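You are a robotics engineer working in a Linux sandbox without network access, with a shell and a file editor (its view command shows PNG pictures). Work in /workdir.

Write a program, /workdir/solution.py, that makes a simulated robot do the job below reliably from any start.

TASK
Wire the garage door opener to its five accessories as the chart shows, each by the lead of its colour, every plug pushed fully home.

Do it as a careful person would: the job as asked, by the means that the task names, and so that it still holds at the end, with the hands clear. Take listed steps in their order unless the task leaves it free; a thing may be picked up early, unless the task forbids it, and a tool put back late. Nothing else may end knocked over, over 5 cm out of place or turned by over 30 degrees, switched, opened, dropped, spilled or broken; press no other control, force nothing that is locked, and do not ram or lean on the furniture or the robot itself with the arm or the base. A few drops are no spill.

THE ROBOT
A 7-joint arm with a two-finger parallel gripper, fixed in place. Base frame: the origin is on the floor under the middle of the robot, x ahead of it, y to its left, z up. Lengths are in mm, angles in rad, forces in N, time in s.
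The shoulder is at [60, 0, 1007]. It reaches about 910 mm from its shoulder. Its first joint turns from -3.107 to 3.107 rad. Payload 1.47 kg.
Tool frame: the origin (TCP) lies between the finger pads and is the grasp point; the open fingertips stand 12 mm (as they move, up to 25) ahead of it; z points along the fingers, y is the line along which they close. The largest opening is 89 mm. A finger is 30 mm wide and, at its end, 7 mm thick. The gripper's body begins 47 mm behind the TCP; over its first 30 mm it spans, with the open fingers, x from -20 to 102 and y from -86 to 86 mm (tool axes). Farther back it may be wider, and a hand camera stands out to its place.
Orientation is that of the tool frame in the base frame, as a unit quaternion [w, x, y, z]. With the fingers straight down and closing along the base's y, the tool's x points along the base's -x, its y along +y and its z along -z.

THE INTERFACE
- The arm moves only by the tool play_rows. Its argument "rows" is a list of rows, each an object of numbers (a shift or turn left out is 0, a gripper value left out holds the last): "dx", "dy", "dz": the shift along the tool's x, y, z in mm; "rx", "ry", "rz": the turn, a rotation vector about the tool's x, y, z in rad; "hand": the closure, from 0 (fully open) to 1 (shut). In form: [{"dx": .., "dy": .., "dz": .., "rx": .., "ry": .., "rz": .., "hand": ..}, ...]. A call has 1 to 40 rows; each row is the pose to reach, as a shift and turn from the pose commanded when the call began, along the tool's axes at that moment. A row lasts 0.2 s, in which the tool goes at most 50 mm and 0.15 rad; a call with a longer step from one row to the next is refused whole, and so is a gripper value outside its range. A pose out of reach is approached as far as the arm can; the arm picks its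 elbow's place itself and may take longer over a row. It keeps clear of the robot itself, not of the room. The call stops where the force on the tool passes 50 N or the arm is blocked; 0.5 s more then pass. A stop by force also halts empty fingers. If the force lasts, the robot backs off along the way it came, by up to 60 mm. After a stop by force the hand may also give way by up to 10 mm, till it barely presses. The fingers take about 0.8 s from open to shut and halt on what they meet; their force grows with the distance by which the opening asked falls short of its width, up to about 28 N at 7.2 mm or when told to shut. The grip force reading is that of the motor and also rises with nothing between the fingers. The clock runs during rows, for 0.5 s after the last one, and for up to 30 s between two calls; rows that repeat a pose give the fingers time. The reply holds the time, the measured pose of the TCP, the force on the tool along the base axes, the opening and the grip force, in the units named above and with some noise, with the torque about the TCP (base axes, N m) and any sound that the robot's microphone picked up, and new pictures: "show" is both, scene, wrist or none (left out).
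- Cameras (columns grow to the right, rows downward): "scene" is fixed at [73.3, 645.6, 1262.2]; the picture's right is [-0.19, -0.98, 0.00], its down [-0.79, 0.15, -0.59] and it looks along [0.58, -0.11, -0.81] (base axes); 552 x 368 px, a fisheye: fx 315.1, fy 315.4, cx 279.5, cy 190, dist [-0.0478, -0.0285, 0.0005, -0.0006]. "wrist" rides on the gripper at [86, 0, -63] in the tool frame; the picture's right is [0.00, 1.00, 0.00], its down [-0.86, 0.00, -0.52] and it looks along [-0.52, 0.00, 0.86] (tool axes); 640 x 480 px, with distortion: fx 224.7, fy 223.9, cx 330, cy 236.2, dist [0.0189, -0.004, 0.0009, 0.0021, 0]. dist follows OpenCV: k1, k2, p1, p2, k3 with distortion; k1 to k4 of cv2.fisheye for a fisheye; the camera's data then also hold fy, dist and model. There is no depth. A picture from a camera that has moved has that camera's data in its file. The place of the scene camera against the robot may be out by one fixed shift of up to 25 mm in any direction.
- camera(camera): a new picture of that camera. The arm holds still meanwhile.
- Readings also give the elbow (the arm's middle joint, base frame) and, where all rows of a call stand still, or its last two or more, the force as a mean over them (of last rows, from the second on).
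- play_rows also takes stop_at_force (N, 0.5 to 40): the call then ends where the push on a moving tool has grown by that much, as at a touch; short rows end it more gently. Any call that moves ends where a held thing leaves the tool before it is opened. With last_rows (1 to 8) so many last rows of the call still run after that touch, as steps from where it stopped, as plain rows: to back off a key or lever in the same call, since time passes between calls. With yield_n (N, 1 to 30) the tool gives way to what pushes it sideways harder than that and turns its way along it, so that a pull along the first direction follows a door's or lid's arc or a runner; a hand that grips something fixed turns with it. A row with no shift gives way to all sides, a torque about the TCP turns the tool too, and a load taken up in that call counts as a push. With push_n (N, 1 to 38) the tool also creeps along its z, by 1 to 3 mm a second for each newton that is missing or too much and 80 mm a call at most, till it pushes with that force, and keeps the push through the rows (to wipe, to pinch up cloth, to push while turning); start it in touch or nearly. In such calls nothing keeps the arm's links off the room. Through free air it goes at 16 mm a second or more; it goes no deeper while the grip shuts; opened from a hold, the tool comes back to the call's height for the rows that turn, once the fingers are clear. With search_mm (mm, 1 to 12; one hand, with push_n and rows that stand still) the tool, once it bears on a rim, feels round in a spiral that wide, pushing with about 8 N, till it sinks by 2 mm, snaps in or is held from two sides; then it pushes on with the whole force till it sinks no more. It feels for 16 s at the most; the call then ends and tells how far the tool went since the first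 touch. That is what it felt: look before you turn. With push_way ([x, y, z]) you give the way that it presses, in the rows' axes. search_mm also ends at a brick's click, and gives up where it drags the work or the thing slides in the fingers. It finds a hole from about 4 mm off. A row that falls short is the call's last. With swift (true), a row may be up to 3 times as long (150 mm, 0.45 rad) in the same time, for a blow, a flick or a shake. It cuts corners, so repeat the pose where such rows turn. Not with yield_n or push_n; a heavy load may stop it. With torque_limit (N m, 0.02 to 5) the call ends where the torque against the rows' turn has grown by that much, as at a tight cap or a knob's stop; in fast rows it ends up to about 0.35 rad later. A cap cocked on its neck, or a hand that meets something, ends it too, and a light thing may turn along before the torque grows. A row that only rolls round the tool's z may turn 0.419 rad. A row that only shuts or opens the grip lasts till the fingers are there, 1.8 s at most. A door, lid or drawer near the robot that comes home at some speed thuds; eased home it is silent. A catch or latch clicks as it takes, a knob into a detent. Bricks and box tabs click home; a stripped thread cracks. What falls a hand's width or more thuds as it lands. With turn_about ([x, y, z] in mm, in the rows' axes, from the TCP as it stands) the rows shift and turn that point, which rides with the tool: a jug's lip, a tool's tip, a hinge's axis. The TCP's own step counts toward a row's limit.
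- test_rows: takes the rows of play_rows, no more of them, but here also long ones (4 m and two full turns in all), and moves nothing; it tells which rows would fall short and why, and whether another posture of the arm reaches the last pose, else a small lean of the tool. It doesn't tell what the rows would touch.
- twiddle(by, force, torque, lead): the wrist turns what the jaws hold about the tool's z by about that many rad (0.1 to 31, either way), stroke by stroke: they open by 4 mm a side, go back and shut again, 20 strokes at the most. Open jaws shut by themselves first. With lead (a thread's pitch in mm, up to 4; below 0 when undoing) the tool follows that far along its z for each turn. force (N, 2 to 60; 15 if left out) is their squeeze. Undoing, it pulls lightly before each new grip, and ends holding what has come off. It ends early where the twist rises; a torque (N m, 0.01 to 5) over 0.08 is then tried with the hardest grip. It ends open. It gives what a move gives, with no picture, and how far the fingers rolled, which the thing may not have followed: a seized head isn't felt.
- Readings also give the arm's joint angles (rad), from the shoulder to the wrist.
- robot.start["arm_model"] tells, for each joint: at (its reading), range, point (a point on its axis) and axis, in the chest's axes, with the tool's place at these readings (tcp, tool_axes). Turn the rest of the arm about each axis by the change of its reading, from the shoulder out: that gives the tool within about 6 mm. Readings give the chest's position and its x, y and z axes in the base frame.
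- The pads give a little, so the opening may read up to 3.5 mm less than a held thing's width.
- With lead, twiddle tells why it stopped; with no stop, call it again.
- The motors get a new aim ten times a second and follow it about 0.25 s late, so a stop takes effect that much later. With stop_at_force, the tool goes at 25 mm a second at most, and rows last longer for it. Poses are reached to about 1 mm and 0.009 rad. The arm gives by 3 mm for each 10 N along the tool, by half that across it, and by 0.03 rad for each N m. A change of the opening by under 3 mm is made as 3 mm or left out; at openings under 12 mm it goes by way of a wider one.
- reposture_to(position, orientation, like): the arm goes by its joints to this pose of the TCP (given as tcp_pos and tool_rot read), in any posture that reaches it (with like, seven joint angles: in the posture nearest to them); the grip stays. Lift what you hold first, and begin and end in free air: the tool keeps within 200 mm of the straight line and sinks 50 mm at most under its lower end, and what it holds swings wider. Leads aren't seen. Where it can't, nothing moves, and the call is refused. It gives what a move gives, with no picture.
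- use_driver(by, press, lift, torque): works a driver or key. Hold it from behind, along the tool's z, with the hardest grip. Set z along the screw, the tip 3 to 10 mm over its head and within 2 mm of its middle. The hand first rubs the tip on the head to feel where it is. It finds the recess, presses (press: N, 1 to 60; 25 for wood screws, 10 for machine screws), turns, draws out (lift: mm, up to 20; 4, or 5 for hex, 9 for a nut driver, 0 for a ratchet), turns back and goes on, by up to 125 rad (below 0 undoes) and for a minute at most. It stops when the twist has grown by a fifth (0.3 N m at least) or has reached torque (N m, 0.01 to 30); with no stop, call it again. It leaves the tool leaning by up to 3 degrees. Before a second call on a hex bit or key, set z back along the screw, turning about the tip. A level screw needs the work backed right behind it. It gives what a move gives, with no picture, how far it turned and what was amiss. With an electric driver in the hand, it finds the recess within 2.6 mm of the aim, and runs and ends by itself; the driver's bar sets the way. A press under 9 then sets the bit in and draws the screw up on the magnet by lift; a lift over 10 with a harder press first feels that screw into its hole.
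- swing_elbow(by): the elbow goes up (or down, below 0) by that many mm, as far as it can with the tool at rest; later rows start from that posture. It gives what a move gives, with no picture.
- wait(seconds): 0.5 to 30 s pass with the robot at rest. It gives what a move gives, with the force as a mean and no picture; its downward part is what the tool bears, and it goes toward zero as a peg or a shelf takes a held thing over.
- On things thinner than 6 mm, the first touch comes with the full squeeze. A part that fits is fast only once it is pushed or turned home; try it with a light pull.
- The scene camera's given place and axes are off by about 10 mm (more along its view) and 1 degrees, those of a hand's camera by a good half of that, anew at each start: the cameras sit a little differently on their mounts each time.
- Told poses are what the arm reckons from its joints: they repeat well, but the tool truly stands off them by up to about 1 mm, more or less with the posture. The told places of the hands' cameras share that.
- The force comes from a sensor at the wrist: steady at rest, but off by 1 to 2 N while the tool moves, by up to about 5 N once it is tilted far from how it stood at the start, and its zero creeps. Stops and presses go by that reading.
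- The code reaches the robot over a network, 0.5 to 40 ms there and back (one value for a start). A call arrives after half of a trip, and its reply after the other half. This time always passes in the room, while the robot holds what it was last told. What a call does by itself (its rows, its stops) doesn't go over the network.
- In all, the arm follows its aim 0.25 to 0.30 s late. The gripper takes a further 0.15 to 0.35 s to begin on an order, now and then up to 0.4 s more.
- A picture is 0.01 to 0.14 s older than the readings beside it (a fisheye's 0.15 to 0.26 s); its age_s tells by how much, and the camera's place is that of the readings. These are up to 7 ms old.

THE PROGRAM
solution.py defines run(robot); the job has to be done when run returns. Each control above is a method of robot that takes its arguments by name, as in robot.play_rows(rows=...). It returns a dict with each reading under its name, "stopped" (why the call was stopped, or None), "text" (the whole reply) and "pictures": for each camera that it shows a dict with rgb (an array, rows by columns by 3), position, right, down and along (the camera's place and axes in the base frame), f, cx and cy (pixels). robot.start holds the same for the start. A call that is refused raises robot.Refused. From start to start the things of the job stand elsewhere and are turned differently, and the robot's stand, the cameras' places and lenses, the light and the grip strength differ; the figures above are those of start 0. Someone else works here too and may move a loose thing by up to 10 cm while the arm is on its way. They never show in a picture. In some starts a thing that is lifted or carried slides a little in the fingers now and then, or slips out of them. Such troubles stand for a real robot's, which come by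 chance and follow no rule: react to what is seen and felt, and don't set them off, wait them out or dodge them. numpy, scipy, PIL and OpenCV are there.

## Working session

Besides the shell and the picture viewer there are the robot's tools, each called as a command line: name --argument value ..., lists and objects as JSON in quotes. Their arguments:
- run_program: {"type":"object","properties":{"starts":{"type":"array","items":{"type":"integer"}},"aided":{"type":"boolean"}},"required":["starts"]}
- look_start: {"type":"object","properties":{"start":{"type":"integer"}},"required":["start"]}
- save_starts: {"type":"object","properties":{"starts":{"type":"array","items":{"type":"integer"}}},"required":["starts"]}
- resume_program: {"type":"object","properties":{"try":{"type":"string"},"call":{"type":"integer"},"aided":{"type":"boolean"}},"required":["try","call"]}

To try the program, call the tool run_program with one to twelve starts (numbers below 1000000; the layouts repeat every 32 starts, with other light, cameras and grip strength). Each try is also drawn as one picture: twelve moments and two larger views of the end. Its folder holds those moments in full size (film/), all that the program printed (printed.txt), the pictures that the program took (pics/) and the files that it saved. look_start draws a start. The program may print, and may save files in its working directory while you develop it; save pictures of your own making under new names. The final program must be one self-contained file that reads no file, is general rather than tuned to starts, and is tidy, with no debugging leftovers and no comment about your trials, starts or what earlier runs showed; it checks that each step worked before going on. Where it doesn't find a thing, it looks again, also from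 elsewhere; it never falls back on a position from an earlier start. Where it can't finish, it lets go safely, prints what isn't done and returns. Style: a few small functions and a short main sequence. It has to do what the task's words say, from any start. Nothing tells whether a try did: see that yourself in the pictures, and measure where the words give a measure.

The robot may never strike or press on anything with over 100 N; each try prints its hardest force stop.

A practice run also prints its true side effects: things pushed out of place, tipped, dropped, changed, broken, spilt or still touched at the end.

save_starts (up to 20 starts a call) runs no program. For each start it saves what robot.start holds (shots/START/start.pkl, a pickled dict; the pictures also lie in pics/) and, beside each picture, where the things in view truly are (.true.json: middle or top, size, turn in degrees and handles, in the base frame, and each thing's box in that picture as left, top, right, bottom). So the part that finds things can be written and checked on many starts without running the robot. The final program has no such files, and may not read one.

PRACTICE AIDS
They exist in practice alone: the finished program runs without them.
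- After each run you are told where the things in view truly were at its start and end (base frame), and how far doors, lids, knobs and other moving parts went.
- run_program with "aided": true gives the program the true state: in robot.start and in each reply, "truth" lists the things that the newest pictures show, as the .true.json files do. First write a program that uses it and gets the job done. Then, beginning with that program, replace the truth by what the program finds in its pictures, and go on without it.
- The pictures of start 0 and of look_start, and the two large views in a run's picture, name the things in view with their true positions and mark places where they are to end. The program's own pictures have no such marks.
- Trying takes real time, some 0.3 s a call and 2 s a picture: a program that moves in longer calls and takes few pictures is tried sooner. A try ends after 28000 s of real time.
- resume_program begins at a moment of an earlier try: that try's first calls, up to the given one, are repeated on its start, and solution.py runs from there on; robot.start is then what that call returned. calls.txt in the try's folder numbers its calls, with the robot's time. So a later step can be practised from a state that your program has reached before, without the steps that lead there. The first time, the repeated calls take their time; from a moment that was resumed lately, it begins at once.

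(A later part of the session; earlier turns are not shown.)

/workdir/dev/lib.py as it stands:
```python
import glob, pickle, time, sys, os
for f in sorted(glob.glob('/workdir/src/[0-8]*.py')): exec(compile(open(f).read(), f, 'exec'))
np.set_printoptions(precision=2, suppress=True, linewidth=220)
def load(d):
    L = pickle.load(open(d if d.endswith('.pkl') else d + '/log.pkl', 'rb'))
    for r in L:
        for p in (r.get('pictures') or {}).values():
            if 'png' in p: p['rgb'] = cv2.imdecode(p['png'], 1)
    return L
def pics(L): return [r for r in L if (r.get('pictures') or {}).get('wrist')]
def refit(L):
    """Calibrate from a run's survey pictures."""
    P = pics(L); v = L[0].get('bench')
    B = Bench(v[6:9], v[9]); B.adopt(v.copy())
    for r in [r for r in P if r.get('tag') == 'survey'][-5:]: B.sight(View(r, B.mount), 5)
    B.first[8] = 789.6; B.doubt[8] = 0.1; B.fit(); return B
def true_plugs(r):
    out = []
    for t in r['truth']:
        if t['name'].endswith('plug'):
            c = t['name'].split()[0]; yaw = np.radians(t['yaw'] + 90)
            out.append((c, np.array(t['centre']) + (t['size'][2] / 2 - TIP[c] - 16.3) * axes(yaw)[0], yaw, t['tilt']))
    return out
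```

```bash
cd /workdir && cat src/40_row.py src/45_survey.py
```

```text
def find_opener(view, step=2.5):
    """The best match for the opener's front (pale strip and number tags on a dark face): score, port 3, heading."""
    grey = cv2.GaussianBlur(view.grey, (0, 0), 0.8)
    heights = BENCH_HEIGHT + SOCKET_HEIGHT + np.array([-26, -9, 9, 21, 35, 46])
    places = np.arange(-117.5, 118, step)
    strip = abs(places) < 112.5
    tags = strip & (abs((places + 22.5) % 45 - 22.5) < 10)
    pattern = np.array([0 * strip, strip, strip, tags, tags, 0 * strip], float)
    depths, sides = np.arange(350, 850, step), np.arange(-550, 550, step)
    best = (-1.0, None, None)
    for yaw in np.radians(np.arange(-45, 91, 2.5)):
        ahead, left = axes(yaw)
        points = depths[:, None, None, None] * ahead + heights[:, None, None] * UP + sides[:, None] * left
        score = correlate(view.sample(grey, points.reshape(-1, len(sides), 3)), pattern, 0.15)[::len(heights)]
        i, j = np.unravel_index(score.argmax(), score.shape)
        if score[i, j] > best[0]:
            port = depths[i] * ahead + sides[j + len(places) // 2] * left + (BENCH_HEIGHT + SOCKET_HEIGHT) * UP
            best = (score[i, j], port, yaw)
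    return best


def find_hole(view, name, guess, yaw, reach, margin=4.5, step=0.25):
    """The middle of a socket's dark opening on the plane of the fronts, within reach of guess; or None."""
    _, width, height = SOCKETS[name]
    _, left = axes(yaw)
    shape = grid(np.zeros(2), np.array([1.0, 0]), np.array([0, 1.0]), height + 2 * margin, width + 2 * margin, step)
    inside = np.linalg.norm(shape / [height / 2, width / 2], ord=2 if width == height else np.inf, axis=-1) < 1
    pattern = -cv2.GaussianBlur(np.float32(inside), (0, 0), 0.6 / step)
    points = grid(guess, UP, left, height + 2 * (margin + reach), width + 2 * (margin + reach), step)
    patch = np.exp(view.sample(view.grey, points))
    score = correlate(patch / np.percentile(patch, 70), pattern, 0.03)
    i, j = np.unravel_index(score.argmax(), score.shape)
    if score[i, j] < 0.75 or not (0 < i < score.shape[0] - 1 and 0 < j < score.shape[1] - 1):
        return None
    hole = patch[i:i + len(pattern), j:j + pattern.shape[1]]
    dark = np.clip((0.85 - hole / np.median(hole[~inside])) / 0.3, 0, 1) * cv2.dilate(np.uint8(inside), np.ones((11, 11)))
    if not dark.any():
        return None
    return np.average(points[i:i + len(pattern), j:j + pattern.shape[1]].reshape(-1, 3), 0, dark.ravel())


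class Bench:
    """The row of sockets and the camera's true mount, fitted together to all sightings of the sockets."""

    def __init__(self, port, yaw):
        self.first = np.r_[np.zeros(6), port, yaw, [place for place, _, _ in SOCKETS.values()]]
        self.doubt = np.r_[5, 5, 10, [0.01] * 3, [20] * 3, 0.1, [0.05] * 5, [0.5] * 5]
        self.sightings, self.felt = [], False
        self.adopt(self.first)

    def adopt(self, values):
        self.values, self.mount, self.origin, self.yaw = values, values[:6], values[6:9], values[9]
        self.ahead, self.left = axes(self.yaw)
        self.sockets = dict(zip(SOCKETS, self.origin + values[10:, None] * self.left))
        self.level = self.origin[2] - SOCKET_HEIGHT

    def feel(self, level):
        """Take the bench's height from a touch, which tells it better than the pictures do."""
        self.first[8], self.doubt[8], self.felt = level + SOCKET_HEIGHT, 0.05, True
        self.fit()

    def point(self, back, place, height):
        """So far back from the fronts, left of port 3 and above the bench."""
        return self.origin - back * self.ahead + place * self.left + (height - SOCKET_HEIGHT) * UP

    def locate(self, point):
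        """The reverse of point."""
        return (point - self.origin + SOCKET_HEIGHT * UP) @ np.array([-self.ahead, self.left, UP]).T

    def sight(self, view, reach):
        view.correct(self.mount)
        near = [name for name, socket in self.sockets.items() if np.linalg.norm(socket - view.position) < 380]
        holes = {name: find_hole(view, name, self.sockets[name], self.yaw, reach) for name in near}
        self.sightings += [(view, name, view.project(hole)) for name, hole in holes.items() if hole is not None]

    def misfit(self, values):
        self.adopt(values)
        for view in {view for view, _, _ in self.sightings}:
            view.correct(self.mount)
        errors = [view.project(self.sockets[name]) - pixel for view, name, pixel in self.sightings]
        return np.r_[np.ravel(errors) / 0.5, (values - self.first) / self.doubt]

    def fit(self):
        """Returns the typical error in pixels."""
        result = least_squares(self.misfit, self.values, loss="soft_l1", x_scale=self.doubt)
        return np.median(abs(self.misfit(result.x)[:-len(self.first)])) * 0.5 if self.sightings else np.inf


def survey(arm):
    """Find the row of devices and calibrate the camera on its sockets."""
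    view = View(arm.reply, np.zeros(6))
    for bearing in (0.6, 0.2, 1.1, -0.3, 0.8, 0.4):
        score, port, yaw = find_opener(view)
        bench = calibrate(arm, Bench(port, yaw)) if score > 0.68 else None
        if bench:
            return bench
        arm.prepare([(350 * axes(bearing)[0] + 1060 * UP, attitude(bearing - 0.3, 0.2))], clear=1060)
        view = arm.look(np.zeros(6))
    return None


def calibrate(arm, bench):
    """Look at the sockets from several sides; returns the fitted bench, or None if they don't fit."""
    views = []
    for back, place, height, yaw, tilt in ((120, 0, 150, 0, 0.45), (100, 180, 130, 0.55, 0.4), (100, 230, 130, -0.2, 0.15),
                                           (90, 60, 120, -0.7, 0.5), (100, -230, 130, -0.45, 0.45)):
        arm.prepare([(bench.point(back, place, height), attitude(bench.yaw + yaw, tilt))], clear=bench.level + 150 if views else 1000)
        views.append(arm.look(bench.mount))
        bench.sight(views[-1], 16)
        if len(bench.sightings) < 3:
            return None
        bench.fit()
    bench.sightings = []
    for view in views:
        bench.sight(view, 3)
    return bench if bench.fit() < 0.4 and {name for _, name, _ in bench.sightings} == set(SOCKETS) else None
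```

```bash
cd /workdir && cat src/50_plugs.py
```

```text
def paint(view, bench):
    """For each colour, how surely each pixel shows it (0 to 1); colours are judged against the bench's wood."""
    light = np.log(cv2.GaussianBlur(view.rgb, (0, 0), 0.7) + 4)
    spots = grid(bench.point(130, bench.locate(view.position)[1], 0), bench.ahead, bench.left, 220, 400, 4)
    wood = view.sample(light, spots).reshape(-1, 3)
    light -= np.median(wood[wood[:, 1] > 0], 0)
    hue = light[..., [0, 2]] - light[..., 1:2]
    distance = np.array([np.linalg.norm(hue - np.float32(value), axis=-1) for value in HUES.values()])
    share = np.exp((distance.min(0) - distance) / 0.05)
    shares = dict(zip(HUES, share / share.sum(0)))
    shares["white"] *= 1 - cv2.dilate(shares["blue"], np.ones((3, 3)))  # blue blurred with wood looks white
    return shares


class Plug:
    """A plug on the bench: the middle of its body, the heading of its tip, and how well it matched."""

    def __init__(self, colour, centre, yaw, score=0.0):
        self.colour, self.centre, self.yaw, self.score = colour, centre, wrap(yaw), score
        self.ahead, self.left = axes(yaw)

    def points(self, local):
        """Points given along the plug, to its left and above its middle."""
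        return self.centre + local @ np.array([self.ahead, self.left, UP])


def strip(begin, end, sides, height):
    """Points in a plug's own frame, in lines along it."""
    return np.array([[(x, y, height) for y in sides] for x in np.arange(begin, end + 0.1, 2.0)])


def outline(colour):
    """Probes around a plug's middle: on the plug, and beside it."""
    nose = TIP[colour] * (colour == "white")  # a white plug's metal tip looks like the plug itself
    on = strip(-12, 12, (-5.5, -2, 2, 5.5), 7.5), strip(-26, -16, (-1.5, 1.5), 2), strip(16, 12 + nose, (-3, 3), 3)
    beside = (strip(-14, 14, (-9.5, 9.5), 0), strip(-26, -16, (-7.5, 7.5), 0),
              strip(16 + nose, 20 + nose, (-6, -3, 0, 3, 6), 0))
    return [np.concatenate([part.reshape(-1, 3) for part in parts]) for parts in (on, beside)]


def refine(view, own, evidence, plug):
    """The best fit near a plug's pose. Of a probe beside it, either the upper or the lower end is in view."""
    on, beside = outline(plug.colour)
    beside = beside + np.array([UP, -UP])[:, None] * THICK / 2

    def moved(change):
        return Plug(plug.colour, plug.centre + np.r_[change[:2], 0], plug.yaw + change[2] / 20)

    def misfit(change):
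        trial = moved(change)
        spill = view.sample(own, trial.points(beside)).min(0).mean()
        return 1.5 * spill - view.sample(evidence, trial.points(on[None])).mean()

    fit = minimize(misfit, np.zeros(3), method="Nelder-Mead",
                   options=dict(initial_simplex=np.r_[np.zeros((1, 3)), 2 * np.eye(3)], xatol=0.05, fatol=1e-3))
    plug = moved(fit.x)
    cord, beyond = (view.sample(own, plug.points(strip(x, x + 10, np.arange(-9, 10, 1.5), -2))).max(1).mean()
                    for x in (-42, 32))
    plug.score = -0.8 * fit.fun + 0.2 * (cord - beyond)
    return plug


def find_plugs(view, shares, colour, bench, around, reach):
    """The loose plugs of a colour within reach of a point, best match first."""
    evidence, step, half = shares[colour] - shares["wood"], 2.0, 16
    points = grid(np.r_[around[:2], bench.level + 11], *axes(0), *[2 * (reach + half * step)] * 2, step)
    plan, yaws, scores = view.sample(evidence, points), np.radians(np.arange(0, 360, 10)), []
    for yaw in yaws:
        pattern = np.zeros((2 * half + 1,) * 2, np.float32)
        for local, weight in zip(outline(colour), (0.5, -0.5)):
            spots = Plug(colour, np.zeros(3), yaw).points(local * (1.1 if weight < 0 else 1))[:, :2]
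            np.add.at(pattern, tuple(np.clip(np.round(spots / step).astype(int) + half, 0, 2 * half).T), weight / len(local))
        scores.append(cv2.matchTemplate(plan, pattern, cv2.TM_CCORR))
    points, scores = points[half:-half, half:-half], np.array(scores)
    best = scores.max(0) * ((bench.origin - points) @ bench.ahead > 15)
    plugs = []
    while best.max() > 0.35 and len(plugs) < 4:
        i, j = np.unravel_index(best.argmax(), best.shape)
        centre, yaw = np.r_[points[i, j, :2], bench.level + THICK / 2], yaws[scores[:, i, j].argmax()]
        plug = max((refine(view, shares[colour], evidence, Plug(colour, centre, yaw + flip)) for flip in (0, np.pi)),
                   key=lambda plug: plug.score + 0.03 * plug.ahead @ bench.ahead)
        offsets = points - plug.centre
        best[i, j] = best[(abs(offsets @ plug.ahead) < 36) & (abs(offsets @ plug.left) < 13)] = 0
        if 18 < bench.locate(plug.centre)[0] < 300 and all(np.linalg.norm(plug.centre - other.centre) > 13 for other in plugs):
            plugs.append(plug)
    return sorted(plugs, key=lambda plug: -plug.score)


def trace(view, shares, plug):
    """Poses along a plug's cable, 6 mm apart and each heading toward the plug. The cable may pass under others."""
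    evidence = 0.6 * shares[plug.colour] ** 0.3 + 0.4 * (1 - shares["wood"])
    bends = np.array(list(itertools.product(np.linspace(-0.4, 0.4, 9), np.linspace(-0.5, 0.5, 5))))
    arcs = bends[:, :1] + bends[:, 1:] * 0.2 * np.arange(12)
    course = [Plug(plug.colour, plug.points(np.array([-22, 0, -3.5])), plug.yaw)]
    while len(course) < 45:
        yaws = course[-1].yaw + arcs
        rays = course[-1].centre - 2 * np.cumsum(np.stack([np.cos(yaws), np.sin(yaws), 0 * yaws], -1), 1)
        fit = view.sample(evidence, rays).mean(1) - 0.1 * abs(bends).sum(1)
        if fit.max() < 0.25:
            break
        course.append(Plug(plug.colour, rays[fit.argmax(), 2], yaws[fit.argmax(), 2]))
    return course


def centre_line(view, shares, plug):
    """Points 1 mm apart, from the front of a plug's body along its cable."""
    body = plug.centre + np.outer(range(14, -22, -1), plug.ahead)
    return np.concatenate([body] + [spot.centre - np.outer(range(6), spot.ahead) for spot in trace(view, shares, plug)])


def covered(view, own, other):
    """How far along one centre line the picture first shows the other's colour; None if it nowhere does.

    Thin cables blur with the bench, so both colours are taken from the cables themselves, near by.
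    """
    apart = np.linalg.norm(own[:, None] - other, axis=-1)
    tints = [view.sample(view.rgb, line[None])[0] for line in (own, other)]
    weights = [np.exp(-np.linalg.norm(own[:, None] - line, axis=-1) / 8) * (apart.min(axis) > 5) + 1e-12
               for line, axis in ((own, 1), (other, 0))]
    mine, theirs = (weight @ tint / weight.sum(1, keepdims=True) for weight, tint in zip(weights, tints))
    hidden = (apart.min(1) < 3) & (((tints[0] - mine) * (theirs - mine)).sum(1) > 0.6 * ((theirs - mine) ** 2).sum(1))
    return int(hidden.argmax()) if hidden.any() else None
```

```bash
cd /workdir && cat src/60_grasp.py src/70_insert.py
```

```text
def hand_corners(opening):
    """The corners of the fingertips and of the gripper's body, in the tool frame."""
    return (np.array([(x, side * (opening / 2 + 7), 24.5) for x in (-15, 15) for side in (-1, 1)]),
            np.array([(x, side * (opening / 2 + 45), -47) for x in (-20, 102) for side in (-1, 1)]))


def finger_drop(rotation):
    """How far the fingertips stand below the TCP."""
    return -(hand_corners(OPENING)[0] @ rotation[2]).min()


class Grip:
    """The fingers at both sides of a thing on the bench, their tips just off it, the TCP this far behind its middle.

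    Fingers that come down with a skew turn the thing in line with them as they shut.
    """

    def __init__(self, bench, thing, tilt, skew=0.0, behind=GRIP_BACK):
        self.bench, self.tilt, self.skew = bench, tilt, skew
        self.rotation, self.opening = attitude(thing.yaw + skew, tilt), OPENING + 35 * abs(np.sin(skew))
        spot = thing.centre - behind * axes(thing.yaw + skew)[0]
        self.position = np.r_[spot[:2], bench.level + finger_drop(self.rotation) + 1]
        self.pose = self.position, self.rotation

    def clears_devices(self, shift=0):
        fingers, body = (self.bench.locate(self.position + shift + corners @ self.rotation.T)[:, 0]
                         for corners in hand_corners(self.opening))
        return fingers.min() > 12 and body.min() > 6

    def clutter(self, sights, depth, shift=0):
        """The area of cable in the fingers' way, down to a depth below the TCP. A spot counts if all sights show cable."""
        half = self.opening / 2
        down, across, sides = np.arange(-30, depth + 1, 3.0), np.arange(-17, 18, 2.0), np.arange(-half - 9, half + 10, 2.0)
        local = np.stack(np.meshgrid(across, sides, down, indexing="ij"), -1).reshape(1, -1, 3)
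        points, under = self.position + shift + local @ self.rotation.T, abs(local[..., 1]) > half - 2
        taken = [view.sample(others, points) + under * view.sample(own, points) for view, others, own in sights]
        return (np.min(taken, 0) > 0.5).reshape(-1, len(down)).any(1).sum() * 4.0


def obstacles(view, shares, plug):
    """Where a picture shows cables other than the plug's own, and where it shows its own cable."""
    box = np.array([(x, y, z) for x in (-BODY, BODY) for y in (-10, 10) for z in (-8, 9)])
    outside = np.ones_like(view.grey)
    cv2.fillConvexPoly(outside, cv2.convexHull(view.project(plug.points(box)).round().astype(np.int32)), 0)
    masks = {colour: shares[colour] * (outside if colour in ("white", plug.colour) else 1) for colour in CHART}
    own = masks.pop(plug.colour)
    return view, sum(masks.values()), own


def choose_entry(sights, plug, grip):
    """The shift from the grip to the nearest place where the fingers can come down beside other cables."""
    sights = [obstacles(*sight, plug) for sight in sights]
    shifts = [x * plug.ahead + y * plug.left for x in range(-80, 61, 10) for y in (0, -25, 25, -40, 40, -55, 55)]

    def cost(shift):
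        return (max(grip.clutter(sights, 15, shift) - 12, 0) + 0.3 * np.linalg.norm(shift)
                + 15 * (abs(shift @ plug.left) > 1) + 10 * shift.any())
    return min((shift for shift in shifts if not shift.any() or grip.clears_devices(shift)), key=cost)


def clear_spot(sight, bench, plug, lane):
    """Where to lay a plug down: in the lane, near by and away from cables."""
    view, others, own = obstacles(*sight, plug)
    spots = [Plug(plug.colour, bench.point(back, place, THICK / 2), bench.yaw)
             for back in range(90, 151, 10) for place in np.linspace(lane[0] + 5, lane[1] - 5, 9)]

    def cost(spot):
        footprint = spot.points(strip(-44, 32, np.arange(-26, 27, 2.0), -2))
        return 4 * view.sample(others + 0.5 * own, footprint).sum() + 0.5 * np.linalg.norm(spot.centre - plug.centre)
    return min(spots, key=cost)


def touch_down(arm, position):
    """Come down at a grip's position till the fingertips touch; returns the height of what they touched."""
    axis = arm.aim[1][:, 2]
    if arm.move(position + 8 * UP, via=[(position - 65 * axis, arm.aim[1])], step=10, stop_at_force=6):
        arm.move(position - 6 * UP, step=1.5, stop_at_force=3)
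    touched = arm.position[2] - finger_drop(arm.rotation)
    arm.settle(np.r_[position[:2], arm.position[2] + 1], arm.aim[1])
    return touched


def take(arm, bench, plug, grip, entry):
    """Shut the fingers on a plug, pushing cables aside on the way from the entry. Tells whether they hold it."""
    position, rotation = grip.pose
    arm.move(position + entry - 90 * rotation[:, 2], rotation, opening=grip.opening)
    if abs(entry @ plug.left) > 1:
        over = position + (THICK + 1) * UP
        arm.move(over + entry, via=[(position + entry - 65 * rotation[:, 2], rotation)], step=10, stop_at_force=6)
        arm.move(position, via=[(over, rotation)], step=5, stop_at_force=5)
    else:
        touched = touch_down(arm, position + entry)
        D('  touched', touched, touched - bench.level)  #D
        if touched - bench.level > 8:
            return False
        if entry.any():
            arm.move(np.r_[position[:2], arm.aim[0][2]], step=5, stop_at_force=6)
        elif not grip.skew and touched - bench.level < (-0.5 if bench.felt else 3):
            bench.feel(touched)
    TAG('grip', plug.colour)  #D
    arm.move(opening=0, rest=1)
    SHOW(arm)  #D
    D('  width', arm.width, arm.reply['gripper_force'])  #D
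    if arm.width > THICK + 1.2:  # a cable lies beside the plug: grip above it
        arm.move(opening=grip.opening + 4, rest=1)
        arm.move(np.r_[arm.aim[0][:2], position[2] + 5.5], rest=1)
        arm.move(opening=0, rest=1)
        D('  width', arm.width, arm.reply['gripper_force'])  #D
    return abs(arm.width - THICK) < 1.2


def let_go(arm, bench):
    """Open and rise clear. A cable that catches on a finger is given slack, so that it can slip off."""
    arm.move(opening=max(OPENING, arm.width + 6), rest=1)
    for limit in (5, 5, 10, 20, 40):
        away = arm.aim[0] - 60 * arm.aim[1][:, 2], arm.aim[1]
        if arm.move(*raised(away, bench.level + 200), via=[away], step=20, stop_at_force=limit):
            break
        D('  snag', bench.locate(arm.position), arm.force, str(arm.reply['stopped'])[:50])  #D
        TAG('snag'); SHOW(arm)  #D
        if np.linalg.norm(arm.force) > 1.5:
            arm.move(arm.position + 35 * arm.force / np.linalg.norm(arm.force), step=10, stop_at_force=5)


def route(bench, start, held, target, tilt, height):
    """Poses that carry a held plug up to a height, across and down to the target."""
    rotation = attitude(target.yaw, tilt)
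    end = target.centre - rotation @ held
    top = bench.level + height - (rotation @ held)[2]
    lifted = np.r_[start[0][:2], top] - max(0, 75 - bench.locate(start[0])[0]) * bench.ahead
    return [(lifted, start[1]), (np.r_[end[:2], top], rotation), (end, rotation)]


def carry(arm, poses):
    """Tells whether the plug got there, unhindered and still in the fingers."""
    *via, end = poses
    return arm.move(*end, via=via, step=15, stop_at_force=8) and abs(arm.width - THICK) < 2


def lay_down(arm, bench, held, spot, tilt, height):
    """Carry the held plug over a spot, lower it till it bears on something, and let go."""
    above = Plug(spot.colour, spot.centre + 12 * UP, spot.yaw)
    carry(arm, route(bench, arm.aim, held, above, tilt, height))
    if arm.width > 3:
        floor = bench.level + finger_drop(arm.rotation) + 1
        arm.move(np.r_[arm.aim[0][:2], floor], step=3, stop_at_force=3)
    D('  laid', bench.locate(arm.position + arm.rotation @ held), arm.width, arm.reply['stopped'])  #D
    let_go(arm, bench)


def tug(arm, bench, sight, plug, lane):
    """Draw a plug that is hard to grip into the open by its cable, which also turns it toward the devices."""
    sights, options = [obstacles(*sight, plug)], []
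    for index, spot in list(enumerate(trace(*sight, plug)))[3:29]:
        for skew in (0, -0.5, 0.5, np.pi, np.pi - 0.5, np.pi + 0.5):
            grip = Grip(bench, spot, 0.0, skew, behind=0)
            if grip.clears_devices():
                awkward = 4 * abs(index - 7) + 30 * abs(np.sin(skew)) + 20 * abs(wrap(spot.yaw + skew - bench.yaw))
                options.append((grip.clutter(sights, 24) + awkward, grip))
    for _, grip in sorted(options, key=lambda option: option[0])[:24:3]:
        position, rotation = grip.pose
        back, place, height = bench.locate(position)
        back, place = np.clip(back, 110, 170), place + np.clip(np.clip(place, *lane) - place, -70, 70)
        poses = [(position + 20 * UP, rotation), (bench.point(back, place, height + 20), attitude(bench.yaw)),
                 (bench.point(back + 55, place, height + 6), attitude(bench.yaw))]
        if arm.prepare([(position + 100 * UP, rotation), grip.pose, *poses], bench.level + CLEAR):
            arm.move(opening=grip.opening)
            touched = touch_down(arm, position)
            TAG('tug', plug.colour)  #D
            arm.move(opening=0, rest=1)
            SHOW(arm)  #D
            D('  tug', bench.locate(position)[:2].round(), 'cost', _, 'touch', touched - bench.level, 'w', arm.width)  #D
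            if 1 < arm.width < 7:
                arm.move(*poses[-1], via=poses[:-1], step=8, stop_at_force=5)
                D('  tugged', arm.stopped)  #D
            let_go(arm, bench)
            return
    D('  no tug', len(options))  #D


class Mating:
    """Pushes a plug into a socket by feel; held is the middle of the plug's body in the tool frame."""

    def __init__(self, arm, bench, socket, held, gap):
        self.arm, self.socket, self.held = arm, socket, held
        self.frame, self.rotation = np.array([bench.ahead, bench.left, UP]), arm.aim[1]
        self.tare, self.mark = arm.force, len(arm.sounds)
        arm.settle(socket - (gap + BODY / 2) * bench.ahead - self.rotation @ held, self.rotation)
        self.lag = arm.aim[0] - arm.position

    @property
    def gap(self):
        """From the plug's body to the front, as long as the plug doesn't slide in the fingers."""
        return (self.socket - self.arm.position - self.arm.rotation @ self.held) @ self.frame[0] - BODY / 2

    @property
    def offset(self):
        """From the plug's middle to the socket's axis."""
        return np.linalg.norm(self.frame[1:] @ (self.socket - self.arm.position - self.arm.rotation @ self.held))

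    @property
    def push(self):
        """The force on the plug: ahead, to the left and up."""
        return self.frame @ (self.tare - self.arm.force)

    @property
    def snapped(self):
        return self.arm.sounds[self.mark:][-1:] == ["snap"]

    def shift(self, ahead, left=0.0, up=0.0):
        self.arm.move(self.arm.aim[0] + [ahead, left, up] @ self.frame, step=1.5, rest=2)

    def advance(self, force, gap):
        """Go in till the plug snaps home or this force or gap is reached. Side loads would jam it, so they go first."""
        waited = False
        prof = []  #D
        for _ in range(30):
            ahead, *aside = self.push
            if self.snapped or ahead > force or self.gap < gap:
                break
            waited = ahead > 8 and np.linalg.norm(aside) > 2.5 and not waited
            self.shift(0 if waited else 5 if ahead < 2 else 2.5, *np.clip(aside, -5, 5) * -0.3)
            prof.append(f'{self.gap:.1f}:{self.push[0]:.0f},{self.push[1]:.0f},{self.push[2]:.0f}')  #D
        D('  push', ' '.join(prof), 'SNAP' if self.snapped else 'no snap')  #D

    def ease(self):
        self.arm.move(self.arm.position + self.lag, self.rotation, step=3, rest=2)

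    def search(self):
        """Feel for the hole from its rim, then set the tool straight again about the plug's front."""
        self.ease()
        self.arm.move(rest=2, push_n=10, search_mm=6, push_way=(self.rotation.T @ self.frame[0]).tolist())
        self.arm.aim = self.arm.position, self.arm.rotation
        front = self.held + self.rotation.T @ self.frame[0] * BODY / 2
        self.arm.move(self.arm.position + (self.arm.rotation - self.rotation) @ front, self.rotation, rest=2)
        D('  searched', self.gap, self.push, self.frame @ (self.arm.position + self.arm.rotation @ self.held - self.socket))  #D

    def caught(self):
        """Whether the tip is in the hole: it then resists a shift to either side."""
        self.ease()
        self.shift(0, 2.5)
        left = self.push[1]
        self.shift(0, -5)
        right = self.push[1]
        self.shift(0, 2.5)
        D('  caught', left, right)  #D
        return left - right > 2.2

    def finish(self):
        """Close what gap the snap has left, and take the load off the plug."""
        if self.snapped:
            self.shift(1.5)
            D('  more', self.gap, self.push)  #D
        self.ease()
        D('  eased', self.gap, self.push)  #D
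        return self.snapped


def press_pose(bench, socket):
    """The pose that has the fingertips' leading edge a little behind a plug that sits loosely in this socket."""
    rotation = attitude(bench.yaw, TILT)
    return socket - (BODY + 15) * bench.ahead - 2 * UP - rotation @ FINGER_EDGE, rotation


def press(arm, bench, socket):
    """Push a plug that sits in its socket home from behind, with the fingers round its sleeve. Returns its state."""
    position, rotation = press_pose(bench, socket)
    held = FINGER_EDGE + rotation.T @ (BODY / 2 * bench.ahead + 2 * UP)
    if not any(arm.move(position, rotation, opening=OPENING, step=10, stop_at_force=6) for _ in range(2)):
        D('  press blocked')  #D
        return LOOSE
    arm.move(opening=SLEEVE, rest=2)
    TAG('press'); SHOW(arm)  #D
    mating = Mating(arm, bench, socket, held, 15)
    mating.advance(39, -3)
    D('  pressed', mating.gap)  #D
    firm, gap = mating.push[0] > 20, mating.gap
    return HOME if mating.finish() or firm and gap < 0.3 else LOOSE


def rear_rise(view, bench, centre):
    """How much higher than expected the lower rear edge of a held plug shows against the bright bench."""
    rises, sides = np.arange(14, -12, -0.25), np.linspace(3.5, 6, 6)
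    edge = centre - BODY / 2 * bench.ahead - THICK / 2 * UP
    left, right = (np.median(view.sample(view.grey, edge + rises[:, None, None] * UP + side * sides[:, None] * bench.left), 1)
                   for side in (1, -1))
    light = np.minimum(left, right)
    bright = (light > np.median(light[:14]) + 0.35) & (rises < 12)
    return rises[bright.argmax()] - 1.4 if bright.any() else 0.0


def level_plug(arm, bench, view, held):
    """Tilt the tool if the held plug points down. Returns its middle in the tool frame, or None if it sits too far back."""
    centre = arm.aim[0] + arm.aim[1] @ held
    rise = rear_rise(view, bench, view.tcp + view.tool @ held)
    D('  rise', rise)  #D
    if rise > 2.5:
        pitch = min(0.045 * rise, 0.4)
        held, rotation = held + arm.aim[1].T @ UP * pitch * BODY / 2, arm.aim[1] @ turn([0, -pitch, 0])
        arm.move(centre - rotation @ held, rotation, step=10, rest=2, stop_at_force=8)
        D('  levelled', np.degrees(pitch), arm.stopped)  #D
        TAG('level'); SHOW(arm)  #D
    return None if rise < -4.5 or arm.stopped else held


def insert(arm, bench, name, held):
    """Push the plug that is held before a socket into it. Returns its state there, or None if it didn't go in."""
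    socket, tip = bench.sockets[name], TIP[COLOURS[name]]
    colour = COLOURS[name]; TAG('standoff', colour, name)  #D
    view = arm.look(bench.mount)
    hole = find_hole(view, name, socket, bench.yaw, 3)
    D('  hole', None if hole is None else bench.locate(hole) - bench.locate(socket), 'w', arm.width, 'F', arm.force, TRUE(arm, held, colour))  #D
    if hole is not None:
        socket = socket + (hole - socket) @ bench.left * bench.left
    held = level_plug(arm, bench, view, held)
    if held is None:
        return None
    mating = Mating(arm, bench, socket, held, tip + 3)
    mating.advance(11, tip - 3)
    if not mating.snapped and mating.gap > tip - 3:
        mating.search()
        if not mating.snapped and (mating.offset > 3.5 or mating.gap > tip - 2 and not mating.caught()):
            return None
    mating.advance(LIMIT(36), -3)
    if mating.finish():
        return HOME
    if not mating.caught():
        return None
    arm.move(opening=OPENING, rest=1)
    return press(arm, bench, socket)
```

```bash
cd /workdir && cat src/80_main.py; cat dev/mk.sh dev/run.py
```

```text
def look_down(arm, bench, back, place):
    """A sight of the bench from above: the view and its colours."""
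    position = arm.kinematics.nearer(bench.point(back, place, 220), 600)
    arm.prepare([(position, attitude(bench.yaw, -0.15))], bench.level + CLEAR)
    view = arm.look(bench.mount)
    return view, paint(view, bench)


def overview(arm, bench, colour, count):
    """Look from one place after another till count loose plugs of a colour show. Returns the best sight and its plugs."""
    middle, found = np.mean([SOCKETS[name][0] for name in CHART[colour]]), []
    for back, side in ((60, 0), (170, 0), (100, 170), (100, -170), (200, 90), (200, -90)):
        TAG('over', colour)  #D
        sight = look_down(arm, bench, back, middle + side)
        plugs = find_plugs(*sight, colour, bench, bench.point(back + 60, middle + side, 0), 260)
        found.append((sight, [plug for plug in plugs if plug.score > 0.42][:count]))
        if sum(plug.score > 0.55 for plug in plugs) >= count:
            break
    return max(found, key=lambda option: sum(plug.score for plug in option[1]))


def approach(arm, bench, plug, target, height):
    """Go above a plug in a posture that also reaches the target. Returns the grip that allows it, or None."""
    toward = np.copysign(1, wrap(bench.yaw - plug.yaw))
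    for skew, tilt in itertools.product(SKEWS((0, 0.3, 0.6, -0.3)), (TILT, 0.4)):
        grip = Grip(bench, plug, tilt, skew * toward)
        above = grip.position + 100 * UP - max(0, 60 - bench.locate(grip.position)[0]) * bench.ahead, grip.rotation
        poses = route(bench, grip.pose, grip.rotation.T @ (plug.centre - grip.position), target, tilt, height)
        poses.append((poses[-1][0] + STANDOFF * bench.ahead, poses[-1][1]))
        if grip.clears_devices() and arm.prepare([above, grip.pose, *poses], bench.level + CLEAR):
            return grip
    return None


def look_closely(arm, bench, plug):
    """The sight from above a plug, and the plug as it shows there; None if it has gone."""
    TAG('close', plug.colour)  #D
    view = arm.look(bench.mount)
    shares = paint(view, bench)
    seen = [near for near in find_plugs(view, shares, plug.colour, bench, plug.centre, 12) if near.ahead @ plug.ahead > 0.95]
    if seen and seen[0].score > min(0.6, plug.score):
        return (view, shares), seen[0]
    own = shares[plug.colour]
    D('  weak close view', [round(float(near.score), 2) for near in seen], refine(view, own, own - shares["wood"], plug).score)  #D
    return (view, shares), plug if refine(view, own, own - shares["wood"], plug).score > 0.1 else None


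def pick(arm, bench, sight, plug, target, height):
    """Grip a plug for carrying it to the target. Returns its middle in the tool frame and the grip, or None."""
    grip = approach(arm, bench, plug, target, height)
    D('  way', grip and grip.tilt, grip and round(float(grip.skew), 1), arm.joints)  #D
    close, plug = look_closely(arm, bench, plug) if grip else (None, None)
    if plug is None:
        return None
    grip = Grip(bench, plug, grip.tilt, grip.skew)
    entry = choose_entry([sight, close], plug, grip)
    D('  clutter', grip.clutter([obstacles(*s, plug) for s in (sight, close)], 24), 'entry', entry @ plug.ahead, entry @ plug.left, grip.clutter([obstacles(*s, plug) for s in (sight, close)], 15, entry), 'score', plug.score)  #D
    if not take(arm, bench, plug, grip, entry):
        let_go(arm, bench)
        return None
    held = arm.rotation.T @ (np.r_[plug.centre[:2], bench.level + THICK / 2] - arm.position) * [1, 0, 1]
    if entry.any() and abs(entry @ plug.left) < 1:  # back out from under the cable that the fingers have pushed along
        arm.move(arm.aim[0] + entry + UP, step=5, stop_at_force=6)
    return held, grip


def park(arm, bench, sight, plug, spot, height=35):
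    """Carry a plug at this height to a spot and lay it down. Tells whether it could be gripped."""
    D('  park at', bench.locate(spot.centre)[:2].round())  #D
    hold = pick(arm, bench, sight, plug, spot, height)
    if hold:
        lay_down(arm, bench, hold[0], spot, hold[1].tilt, height)
    return bool(hold)


def find_hook(arm, bench, colours):
    """Two neighbouring leads are hooked if each lies on the other once. If so, returns for each its plug next
    to the other lead and its far plug; the lead that is on top near the plugs comes first."""
    place = np.mean([SOCKETS[name][0] for colour in colours for name in CHART[colour]])
    TAG('over hook', *colours)  #D
    sight = look_down(arm, bench, 120, place)
    leads = [sorted([plug for plug in find_plugs(*sight, colour, bench, bench.point(150, place, 0), 260) if plug.score > 0.5][:2],
                    key=lambda plug: side * plug.centre @ bench.left) for colour, side in zip(colours, (1, -1))]
    if min(map(len, leads)) < 2:
        D('== hook', *colours, 'call', CALL(), 'not seen', [len(lead) for lead in leads])  #D
        return None
    lines = [centre_line(*sight, lead[0]) for lead in leads]
    depths = covered(sight[0], *lines), covered(sight[0], *lines[::-1])
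    D('== hook', *colours, 'call', CALL(), depths, [(bench.locate(p.centre)[:2].round(), round(np.degrees(wrap(p.yaw - bench.yaw)))) for p in sum(leads, [])])  #D
    return None if None in depths else leads if depths[0] > depths[1] else leads[::-1]


def between(bench, plugs):
    """A spot between a lead's two plugs: ahead of them where there is room, else behind them."""
    middle, ahead = np.mean([(plug.centre, plug.ahead) for plug in plugs], 0)
    centre = middle + 50 * ahead * (1 if bench.locate(middle)[0] > 115 else -1)
    return centre, np.arctan2(ahead[1], ahead[0])


def unhook(arm, bench, colours):
    """Part two hooked leads: the near plug of each goes in between the other's plugs, then each goes back."""
    hook = find_hook(arm, bench, colours)
    if hook is None:
        return
    outward = [(lead[0], Plug(lead[0].colour, *between(bench, other))) for lead, other in zip(hook, hook[::-1])]
    for expected, spot in outward + [move[::-1] for move in outward]:
        spot = Plug(spot.colour, spot.centre - max(0, 65 - bench.locate(spot.centre)[0]) * bench.ahead, spot.yaw)
        for _ in range(2):
            TAG('over unhook', expected.colour)  #D
            sight = look_down(arm, bench, 120, bench.locate(expected.centre)[1])
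            plugs = [plug for plug in find_plugs(*sight, expected.colour, bench, expected.centre, 36) if plug.score > 0.42]
            D('== unhook', expected.colour, 'call', CALL(), bench.locate(expected.centre)[:2].round(), [(bench.locate(p.centre)[:2].round(), round(np.degrees(wrap(p.yaw - bench.yaw))), round(float(p.score), 2)) for p in plugs])  #D
            if plugs and park(arm, bench, sight, min(plugs, key=lambda plug: np.linalg.norm(plug.centre - expected.centre)), spot, 50):
                break
        else:
            return


def connect(arm, bench, sight, plug, name, filled):
    """One attempt to bring a plug home in a socket; if that fails, it is laid down. Tells whether it could be gripped."""
    second = any(socket in filled for socket in CHART[plug.colour])
    height = 110 if second else 75
    target = Plug(plug.colour, bench.sockets[name] - (STANDOFF + BODY / 2) * bench.ahead, bench.yaw)
    hold = pick(arm, bench, sight, plug, target, height)
    if hold is None:
        return False
    held, grip = hold
    poses = route(bench, arm.aim, held, target, grip.tilt, height)
    if abs(grip.skew) < 0.5 and carry(arm, poses):  # a skewer grip shifts the plug in the fingers
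        state = insert(arm, bench, name, held)
        if state:
            filled[name] = state
            let_go(arm, bench)
            return True
        arm.move(*poses[-1], step=10, stop_at_force=30)
    D('  putting back', arm.reply['stopped'], arm.width, arm.force)  #D
    TAG('back', plug.colour)  #D
    SHOW(arm)  #D
    if arm.width < 3:
        let_go(arm, bench)
    else:
        place = bench.locate(plug.centre)[1]
        lane = LANES[plug.colour] if second else (place - 30, place + 30)
        lay_down(arm, bench, held, clear_spot(sight, bench, plug, lane), grip.tilt, height)
    return True


def fill(arm, bench, name, filled):
    """Plug one end of a lead into a socket, and leave its other end in its lane. filled maps sockets to their states."""
    colour, place, parkings, misses = COLOURS[name], SOCKETS[name][0], 0, 0
    lane, side = LANES[colour], np.sign(sum(place - SOCKETS[socket][0] for socket in CHART[colour]))
    for _ in range(12):
        loose = sum(socket not in filled for socket in CHART[colour])
        if not loose or name in filled and parkings > 3:
            return
        sight, plugs = overview(arm, bench, colour, loose)
        if not plugs:
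            return
        outward = side * sum(plug.left for plug in plugs)
        plugs.sort(key=lambda plug: -plug.centre @ outward)
        spare = bench.locate(plugs[-1].centre)[1]
        D('==', colour, name, 'call', CALL(), [(bench.locate(p.centre)[:2].round(), round(np.degrees(wrap(p.yaw - bench.yaw))), round(float(p.score), 2)) for p in plugs])  #D
        if name in filled and lane[0] - 6 < spare < lane[1] + 6:
            return
        parking = name in filled or len(plugs) == 2 and abs(spare - place) < 36 and parkings < 3
        plug = plugs[-1 if parking else 0]
        parkings += parking
        if misses == 2:
            tug(arm, bench, sight, plug, lane)
            misses = 0
        elif (park(arm, bench, sight, plug, clear_spot(sight, bench, plug, lane)) if parking
              else connect(arm, bench, sight, plug, name, filled)):
            misses = 0
        else:
            misses += 1


def inspect(arm, bench, name):
    """The gap between the front and the body of the plug that shows in a socket; None if there is none."""
    colour, home = COLOURS[name], bench.sockets[name] - BODY / 2 * bench.ahead
    arm.prepare([(bench.point(45, SOCKETS[name][0], 170), attitude(bench.yaw, 0.1))], bench.level + CLEAR)
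    TAG('final', name)  #D
    view = arm.look(bench.mount)
    shares = paint(view, bench)
    plug = refine(view, shares[colour], shares[colour] - shares["wood"], Plug(colour, home, bench.yaw))
    gap, aside, _ = bench.locate(plug.centre) - bench.locate(home)
    D('check', name, plug.score, np.array([gap, aside]))  #D
    return gap if plug.score > 0.4 and abs(aside) < 4 and gap < 16 else None


def verify(arm, bench, filled):
    """Look at every socket, press doubtful plugs home, and bring filled up to date."""
    popped, arm.sounds = "pop" in arm.sounds, []
    D('== final', popped)  #D
    for name in sorted(SOCKETS, key=SOCKETS.get):
        gap = inspect(arm, bench, name)
        if gap is None:
            filled.pop(name, None)
        elif gap > 3.3 or popped or filled.get(name) != HOME:
            position, rotation = press_pose(bench, bench.sockets[name])
            poses = [(position + 90 * UP - 20 * bench.ahead, rotation), (position + 15 * bench.ahead, rotation)]
            filled[name] = LOOSE
            if arm.prepare(poses, bench.level + CLEAR):
                arm.move(opening=OPENING)
                filled[name] = press(arm, bench, bench.sockets[name])
                let_go(arm, bench)


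def wire(arm, bench, filled):
    """Part hooked leads, then go through all sockets and check them, till all plugs are home."""
    for neighbours in zip(LANES, list(LANES)[1:]):
        unhook(arm, bench, neighbours)
    for _ in range(3):
        for name in ORDER:
            fill(arm, bench, name, filled)
        verify(arm, bench, filled)
        if all(filled.get(name) == HOME for name in SOCKETS) and "pop" not in arm.sounds:
            return


def main(robot):
    arm, filled = Arm(robot), {}
    TAG('survey')  #D
    bench = survey(arm)
    if bench is None:
        print("Not done: the opener and its accessories were not found.")
        return
    BENCH(bench)  #D
    arm.move(opening=OPENING)
    try:
        wire(arm, bench, filled)
    except robot.Refused as refusal:
        print("The robot refused a move:", refusal)
        let_go(arm, bench)
    missing = [f"{name} ({filled.get(name, 'empty')})" for name in SOCKETS if filled.get(name) != HOME]
    print("Not done: " + ", ".join(missing) if missing else "All ten plugs are home.")
#!/bin/bash
cd /workdir && cat src/[0-8]*.py dev/devhead.py $1 > solution.py && python3 -m py_compile solution.py && date
FORCED = ()
RB = None
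def TAG(*a): RB.tag = ' '.join(a)
def CALL(): return RB.n
def BENCH(b):
    RB.log[0]['bench'] = b.values.copy(); RB.bench = b
    D('bench', b.mount[:3], b.origin, np.degrees(b.yaw), len(b.sightings))
def TRUE(arm, held, colour):
    if not RB.truth: return ''
    P = [(np.array(t['centre']) + (t['size'][2] / 2 - TIP[colour] - 17.0) * axes(np.radians(t['yaw'] + 90))[0], t['yaw'], t['tilt']) for t in RB.truth if t['name'] == colour + ' plug']
    if not P: return ''
    c = arm.position + arm.rotation @ held; p = min(P, key=lambda p: np.linalg.norm(p[0] - c)); b = RB.bench
    return 'true', (np.array([b.ahead, b.left, UP]) @ (p[0] - c)).round(1), round(np.degrees(wrap(np.radians(p[1] + 90) - b.yaw))), p[2]
def run(robot):
    global RB
    RB = Rec(robot)
    try: main(RB)
    finally: RB.save()
```

```bash
cd /workdir && cat dev/devhead.py; cat dev/sum.py; python3 dev/sum.py 'runs/014*' | grep -v None,None | cut -c1-220 | head -60; cat dev/plan2.py | head -40
```

```text
import pickle, time
np.set_printoptions(precision=2, suppress=True, linewidth=220)
class Rec:
    """Development wrapper: logs all replies."""
    def __init__(s, robot):
        s.r = robot; s.start = robot.start; s.Refused = robot.Refused; s.log = [dict(robot.start)]; s.tag = ''; s.n = 0; s.truth = robot.start.get('truth')
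    def __getattr__(s, name):
        def call(**kw):
            try: r = getattr(s.r, name)(**kw)
            except s.Refused as e:
                D('REFUSED', name, e); raise
            s.n += 1
            d = dict(r); d['tag'] = s.tag; d['call'] = s.n; d['name'] = name
            if d.get('pictures'): s.truth = d.get('truth')
            s.log.append(d)
            odd = {k: v for k, v in r.items() if k not in ('stopped', 'text', 't', 'tcp_pos', 'tool_rot', 'contact_force', 'mean force', 'ft_torque', 'gripper_width', 'gripper_force', 'joint angles', 'elbow', "joints allow a turn about the tool's z of", 'chest position', 'chest axes', 'truth', 'pictures', 'stops so far') and not str(v).startswith('the force on the tool changed by')}
            odd.pop('taken', None)
            if odd: D('  note', s.n, odd)
            return r
        return call
    def save(s):
        for d in s.log:
            for p in (d.get('pictures') or {}).values():
                p2 = dict(p); p2['png'] = cv2.imencode('.png', p2.pop('rgb'))[1]; d['pictures'] = dict(d['pictures']); d['pictures'][[k for k, v in d['pictures'].items() if v is p][0]] = p2
        pickle.dump(s.log, open('log.pkl', 'wb')); open('dbg.txt', 'w').write('\n'.join(DBG))
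DBG = []
def D(*a):
    DBG.append(' '.join(f'{x:.2f}' if isinstance(x, (float, np.floating)) else str(x) for x in a))
NL = [0, 0]
def LIMIT(x):
    NL[0] += 1; return 13 if 'press' in FORCED and NL[0] % 3 == 0 else x
def SKEWS(x):
    NL[1] += 1; return ((0.6, -0.3, 0.3, -0.6)[NL[1] // 3 % 4],) + x if 'skew' in FORCED and NL[1] % 3 == 2 else x
def SHOW(arm): RB.camera(camera='wrist')
import sys,re,glob
only=[a[1:] for a in sys.argv[1:] if a.startswith('-')]
for d in sorted(sum([glob.glob(a) for a in sys.argv[1:] if not a.startswith('-')],[])):
    print('#####',d)
    T=open(d+'/dbg.txt').read().replace('array(','').replace('np.float64','')
    T=re.sub(r"  note \d+ \{'taken': ''\}\n",'',T)
    T=re.sub(r'  note \d+ \{\'heard\': \'snap\'\}\n','',T); T=re.sub(r'[ ]+',' ',T)
    for blk in T.split('== ')[1:]:
        L=blk.strip().split('\n'); o=[re.sub(r'[\[\]\(\)]|\.(?=[,\]\s])','',L[0]).replace(', ',',').replace(' call ',' #')]
        for l in L[1:]:
            w=l.split()
            if w[0]=='way':
                if w[1]!='0.26' or float(w[2]): o.append(l.split('[')[0].strip())
                elif float(l.split('[')[1].replace(']','').split()[5])<0: o.append('FLIP')
            elif w[0]=='clutter':
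                if float(w[1])>0 or float(w[-1])<0.75: o.append(f'cl{float(w[1]):.0f} e{float(w[3]):.0f},{float(w[4]):.0f}:{float(w[5]):.0f} s{w[-1]}')
            elif w[0]=='touched':
                if abs(float(w[2]))>1.2: o.append('touch '+w[2])
            elif w[0]=='width':
                if abs(float(w[1])-15)>0.4: o.append('w '+w[1])
            elif w[0]=='hole':
                if 'None' in l: o.append('nohole')
                if "'true'" in l: o.append('T'+re.sub(r'[\[\]\(\) ]','',l.split("'true',")[1]))
            elif w[0]=='searched': o.append('SEARCH '+w[1]+re.sub(r'(\.\d)\d','\\1',l[l.rindex('['):]))
            elif w[0]=='push':
                P=[x for x in w if ':' in x]
                if 'SNAP' in l: o.append((f"max{max(int(x.split(':')[1].split(',')[0]) for x in P)} " if P else '')+'OK')
                elif P: o.append('p'+P[-1])
            elif w[0]=='rise':
                if abs(float(w[1]))>2: o.append(l.strip())
            elif w[0]=='caught': o.append(f'c{float(w[1])-float(w[2]):.0f}')
            elif w[0]=='more': o.append('g'+w[1][:-1])
            elif w[0]=='laid': o.append('laid' + ('' if l.endswith('None') else '!'))
            elif w[0]=='check':
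                v=l.replace('[',' ').replace(']',' ').split()
                if float(v[-3])<0.55 or abs(float(v[-2]))>2.5: o.append(' '.join(v[1:]))
            elif w[0]=='eased' or 'since the first touch' in l: pass
            else: o.append(l.strip()[:110])
        s=' | '.join(o)
        if 'bad' in only and (re.search(r'OK \| g[-\d.]+$',s) and 'SEARCH' not in s or len(o)==1 or o[-1].startswith('laid') and o[1].startswith('park') and len(o)<5): continue
        if 'nofinal' in only and s.startswith('final'): continue
        print(s)
##### runs/014_start82
hook red green #25 104,None  81,-102,25,101,-54,28, 46,-188,0, 48,-239,-2
##### runs/014_start83
hook yellow white #17 86,None 113,241,15,125,292,15, 94,151,-21,107,99,-16
hook blue red #23 227,None  66,-81,1, 67,-30,0,145,-79,-3, 148,-130,-5
##### runs/014_start84
hook yellow white #13 151,None 120,216,21,140,264,25,172,130,-9,178,78,-9
hook blue red #17 None,101 86,11,9,95,61,12,108,-61,-12, 119,-111,-15
##### runs/014_start85
hook red green #27 116,None  63,-167,29, 88,-123,30, 87,-220,27, 70,-270,22
##### runs/014_start86
hook white blue #17 86,None  50,149,17, 64,199,18,51,29,-38, 81,-13,-37
##### runs/014_start87
hook yellow white #17 None,63  54,227,20, 71,276,19,150,172,-11,156,120,-15
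##### runs/014_start88
##### runs/014_start89
##### runs/014_start90
hook yellow white #17 None,182 144,223,-21,129,276,-16, 56,196,-14, 69,146,-15
hook red green #27 67,227  54,-187,7, 62,-136,9, 57,-237,-29, 91,-276,-28
unhook green #29  57 -237  58,-236,-30,0.75 | park at [ 108. -168.] | FLIP | touch 1.26 | laid
unhook red #49  54 -187  63,-136,7,0.96, 54,-186,7,0.93 | park at [ 118. -233.] | laid
unhook green #67  107 -168  106,-167,3,0.81 | park at [ 65. -236.] | FLIP | laid
unhook red #86  118 -233  117,-233,-30,0.96 | park at [ 65. -187.] | FLIP | cl84 e-20,-0:0 s1.00 | laid
hook red green #106 None,82  63,-187,6, 63,-135,1, 66,-237,-25, 91,-275,-22
##### runs/014_start91
hook yellow white #15 50,None 146,217,18,163,266,20, 63,176,-12, 73,125,-11
hook white blue #17 None,97  74,126,-9, 64,178,-8,89,78,-27,112,32,-28
##### runs/014_start92
hook yellow white #13 100,158  75,278,21, 95,325,24,115,217,-17,139,170,-20
unhook white #15 115 217 114,216,-21,0.96 | park at [131. 283.] | cl12 e0,0:0 s0.95 | touch 2.16 | laid
unhook yellow #31  76 278  75,278,23,0.97 | park at [ 80. 178.] | cl8 e0,0:4 s1.00 | laid
unhook white #47 131 283 129,283,15,0.94 | park at [115. 217.] | laid
unhook yellow #63  80 178  81,180,-23,0.99,116,196,155,0.52 | park at [ 76. 278.] | laid
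hook yellow white #81 None,46  76,278,20, 95,325,21,113,219,-14,135,169,-19
##### runs/014_start93
exec(open('/workdir/dev/lib.py').read())
# stitched top-down views of the initial state
step=float(sys.argv[2]); cols=int(sys.argv[1]); ims=[]
p0,p1,b0,b1=map(float,os.environ.get('BOX','380,-440,20,340').split(','))
for run in sys.argv[3:]:
    L=load('/workdir/runs/'+run.replace('/','_start')); B=refit(L)
    P=grid(B.point((b0+b1)/2,(p0+p1)/2,3),-B.ahead,-B.left,b1-b0,p0-p1,step); best=np.full(P.shape[:2],1e9); out=np.zeros(P.shape,np.uint8)
    for r in pics(L):
        if not r.get('tag','').startswith('over'): continue
        v=View(r,B.mount); im=v.sample(v.rgb,P); d=np.linalg.norm(P-v.position,axis=-1)+1e4*(im.sum(-1)==0)
        m=d<best; best[m]=d[m]; out[m]=(255*(im/255.)**0.8).astype(np.uint8)[...,::-1][m]
    cv2.putText(out,run,(3,out.shape[0]-5),0,0.5,(255,0,255),1); ims.append(out)
while len(ims)%cols: ims.append(ims[0]*0)
cv2.imwrite('/workdir/view/a.png',np.vstack([np.hstack(ims[i:i+cols]) for i in range(0,len(ims),cols)]))
```

```bash
cd /workdir && python3 dev/plan2.py 2 1.0 014/82 014/83 014/84 014/85 014/86 014/87 && ls -la view/a.png
```

```text
-rw-r--r-- 1 agent agent 1911562 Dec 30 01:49 view/a.png
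```

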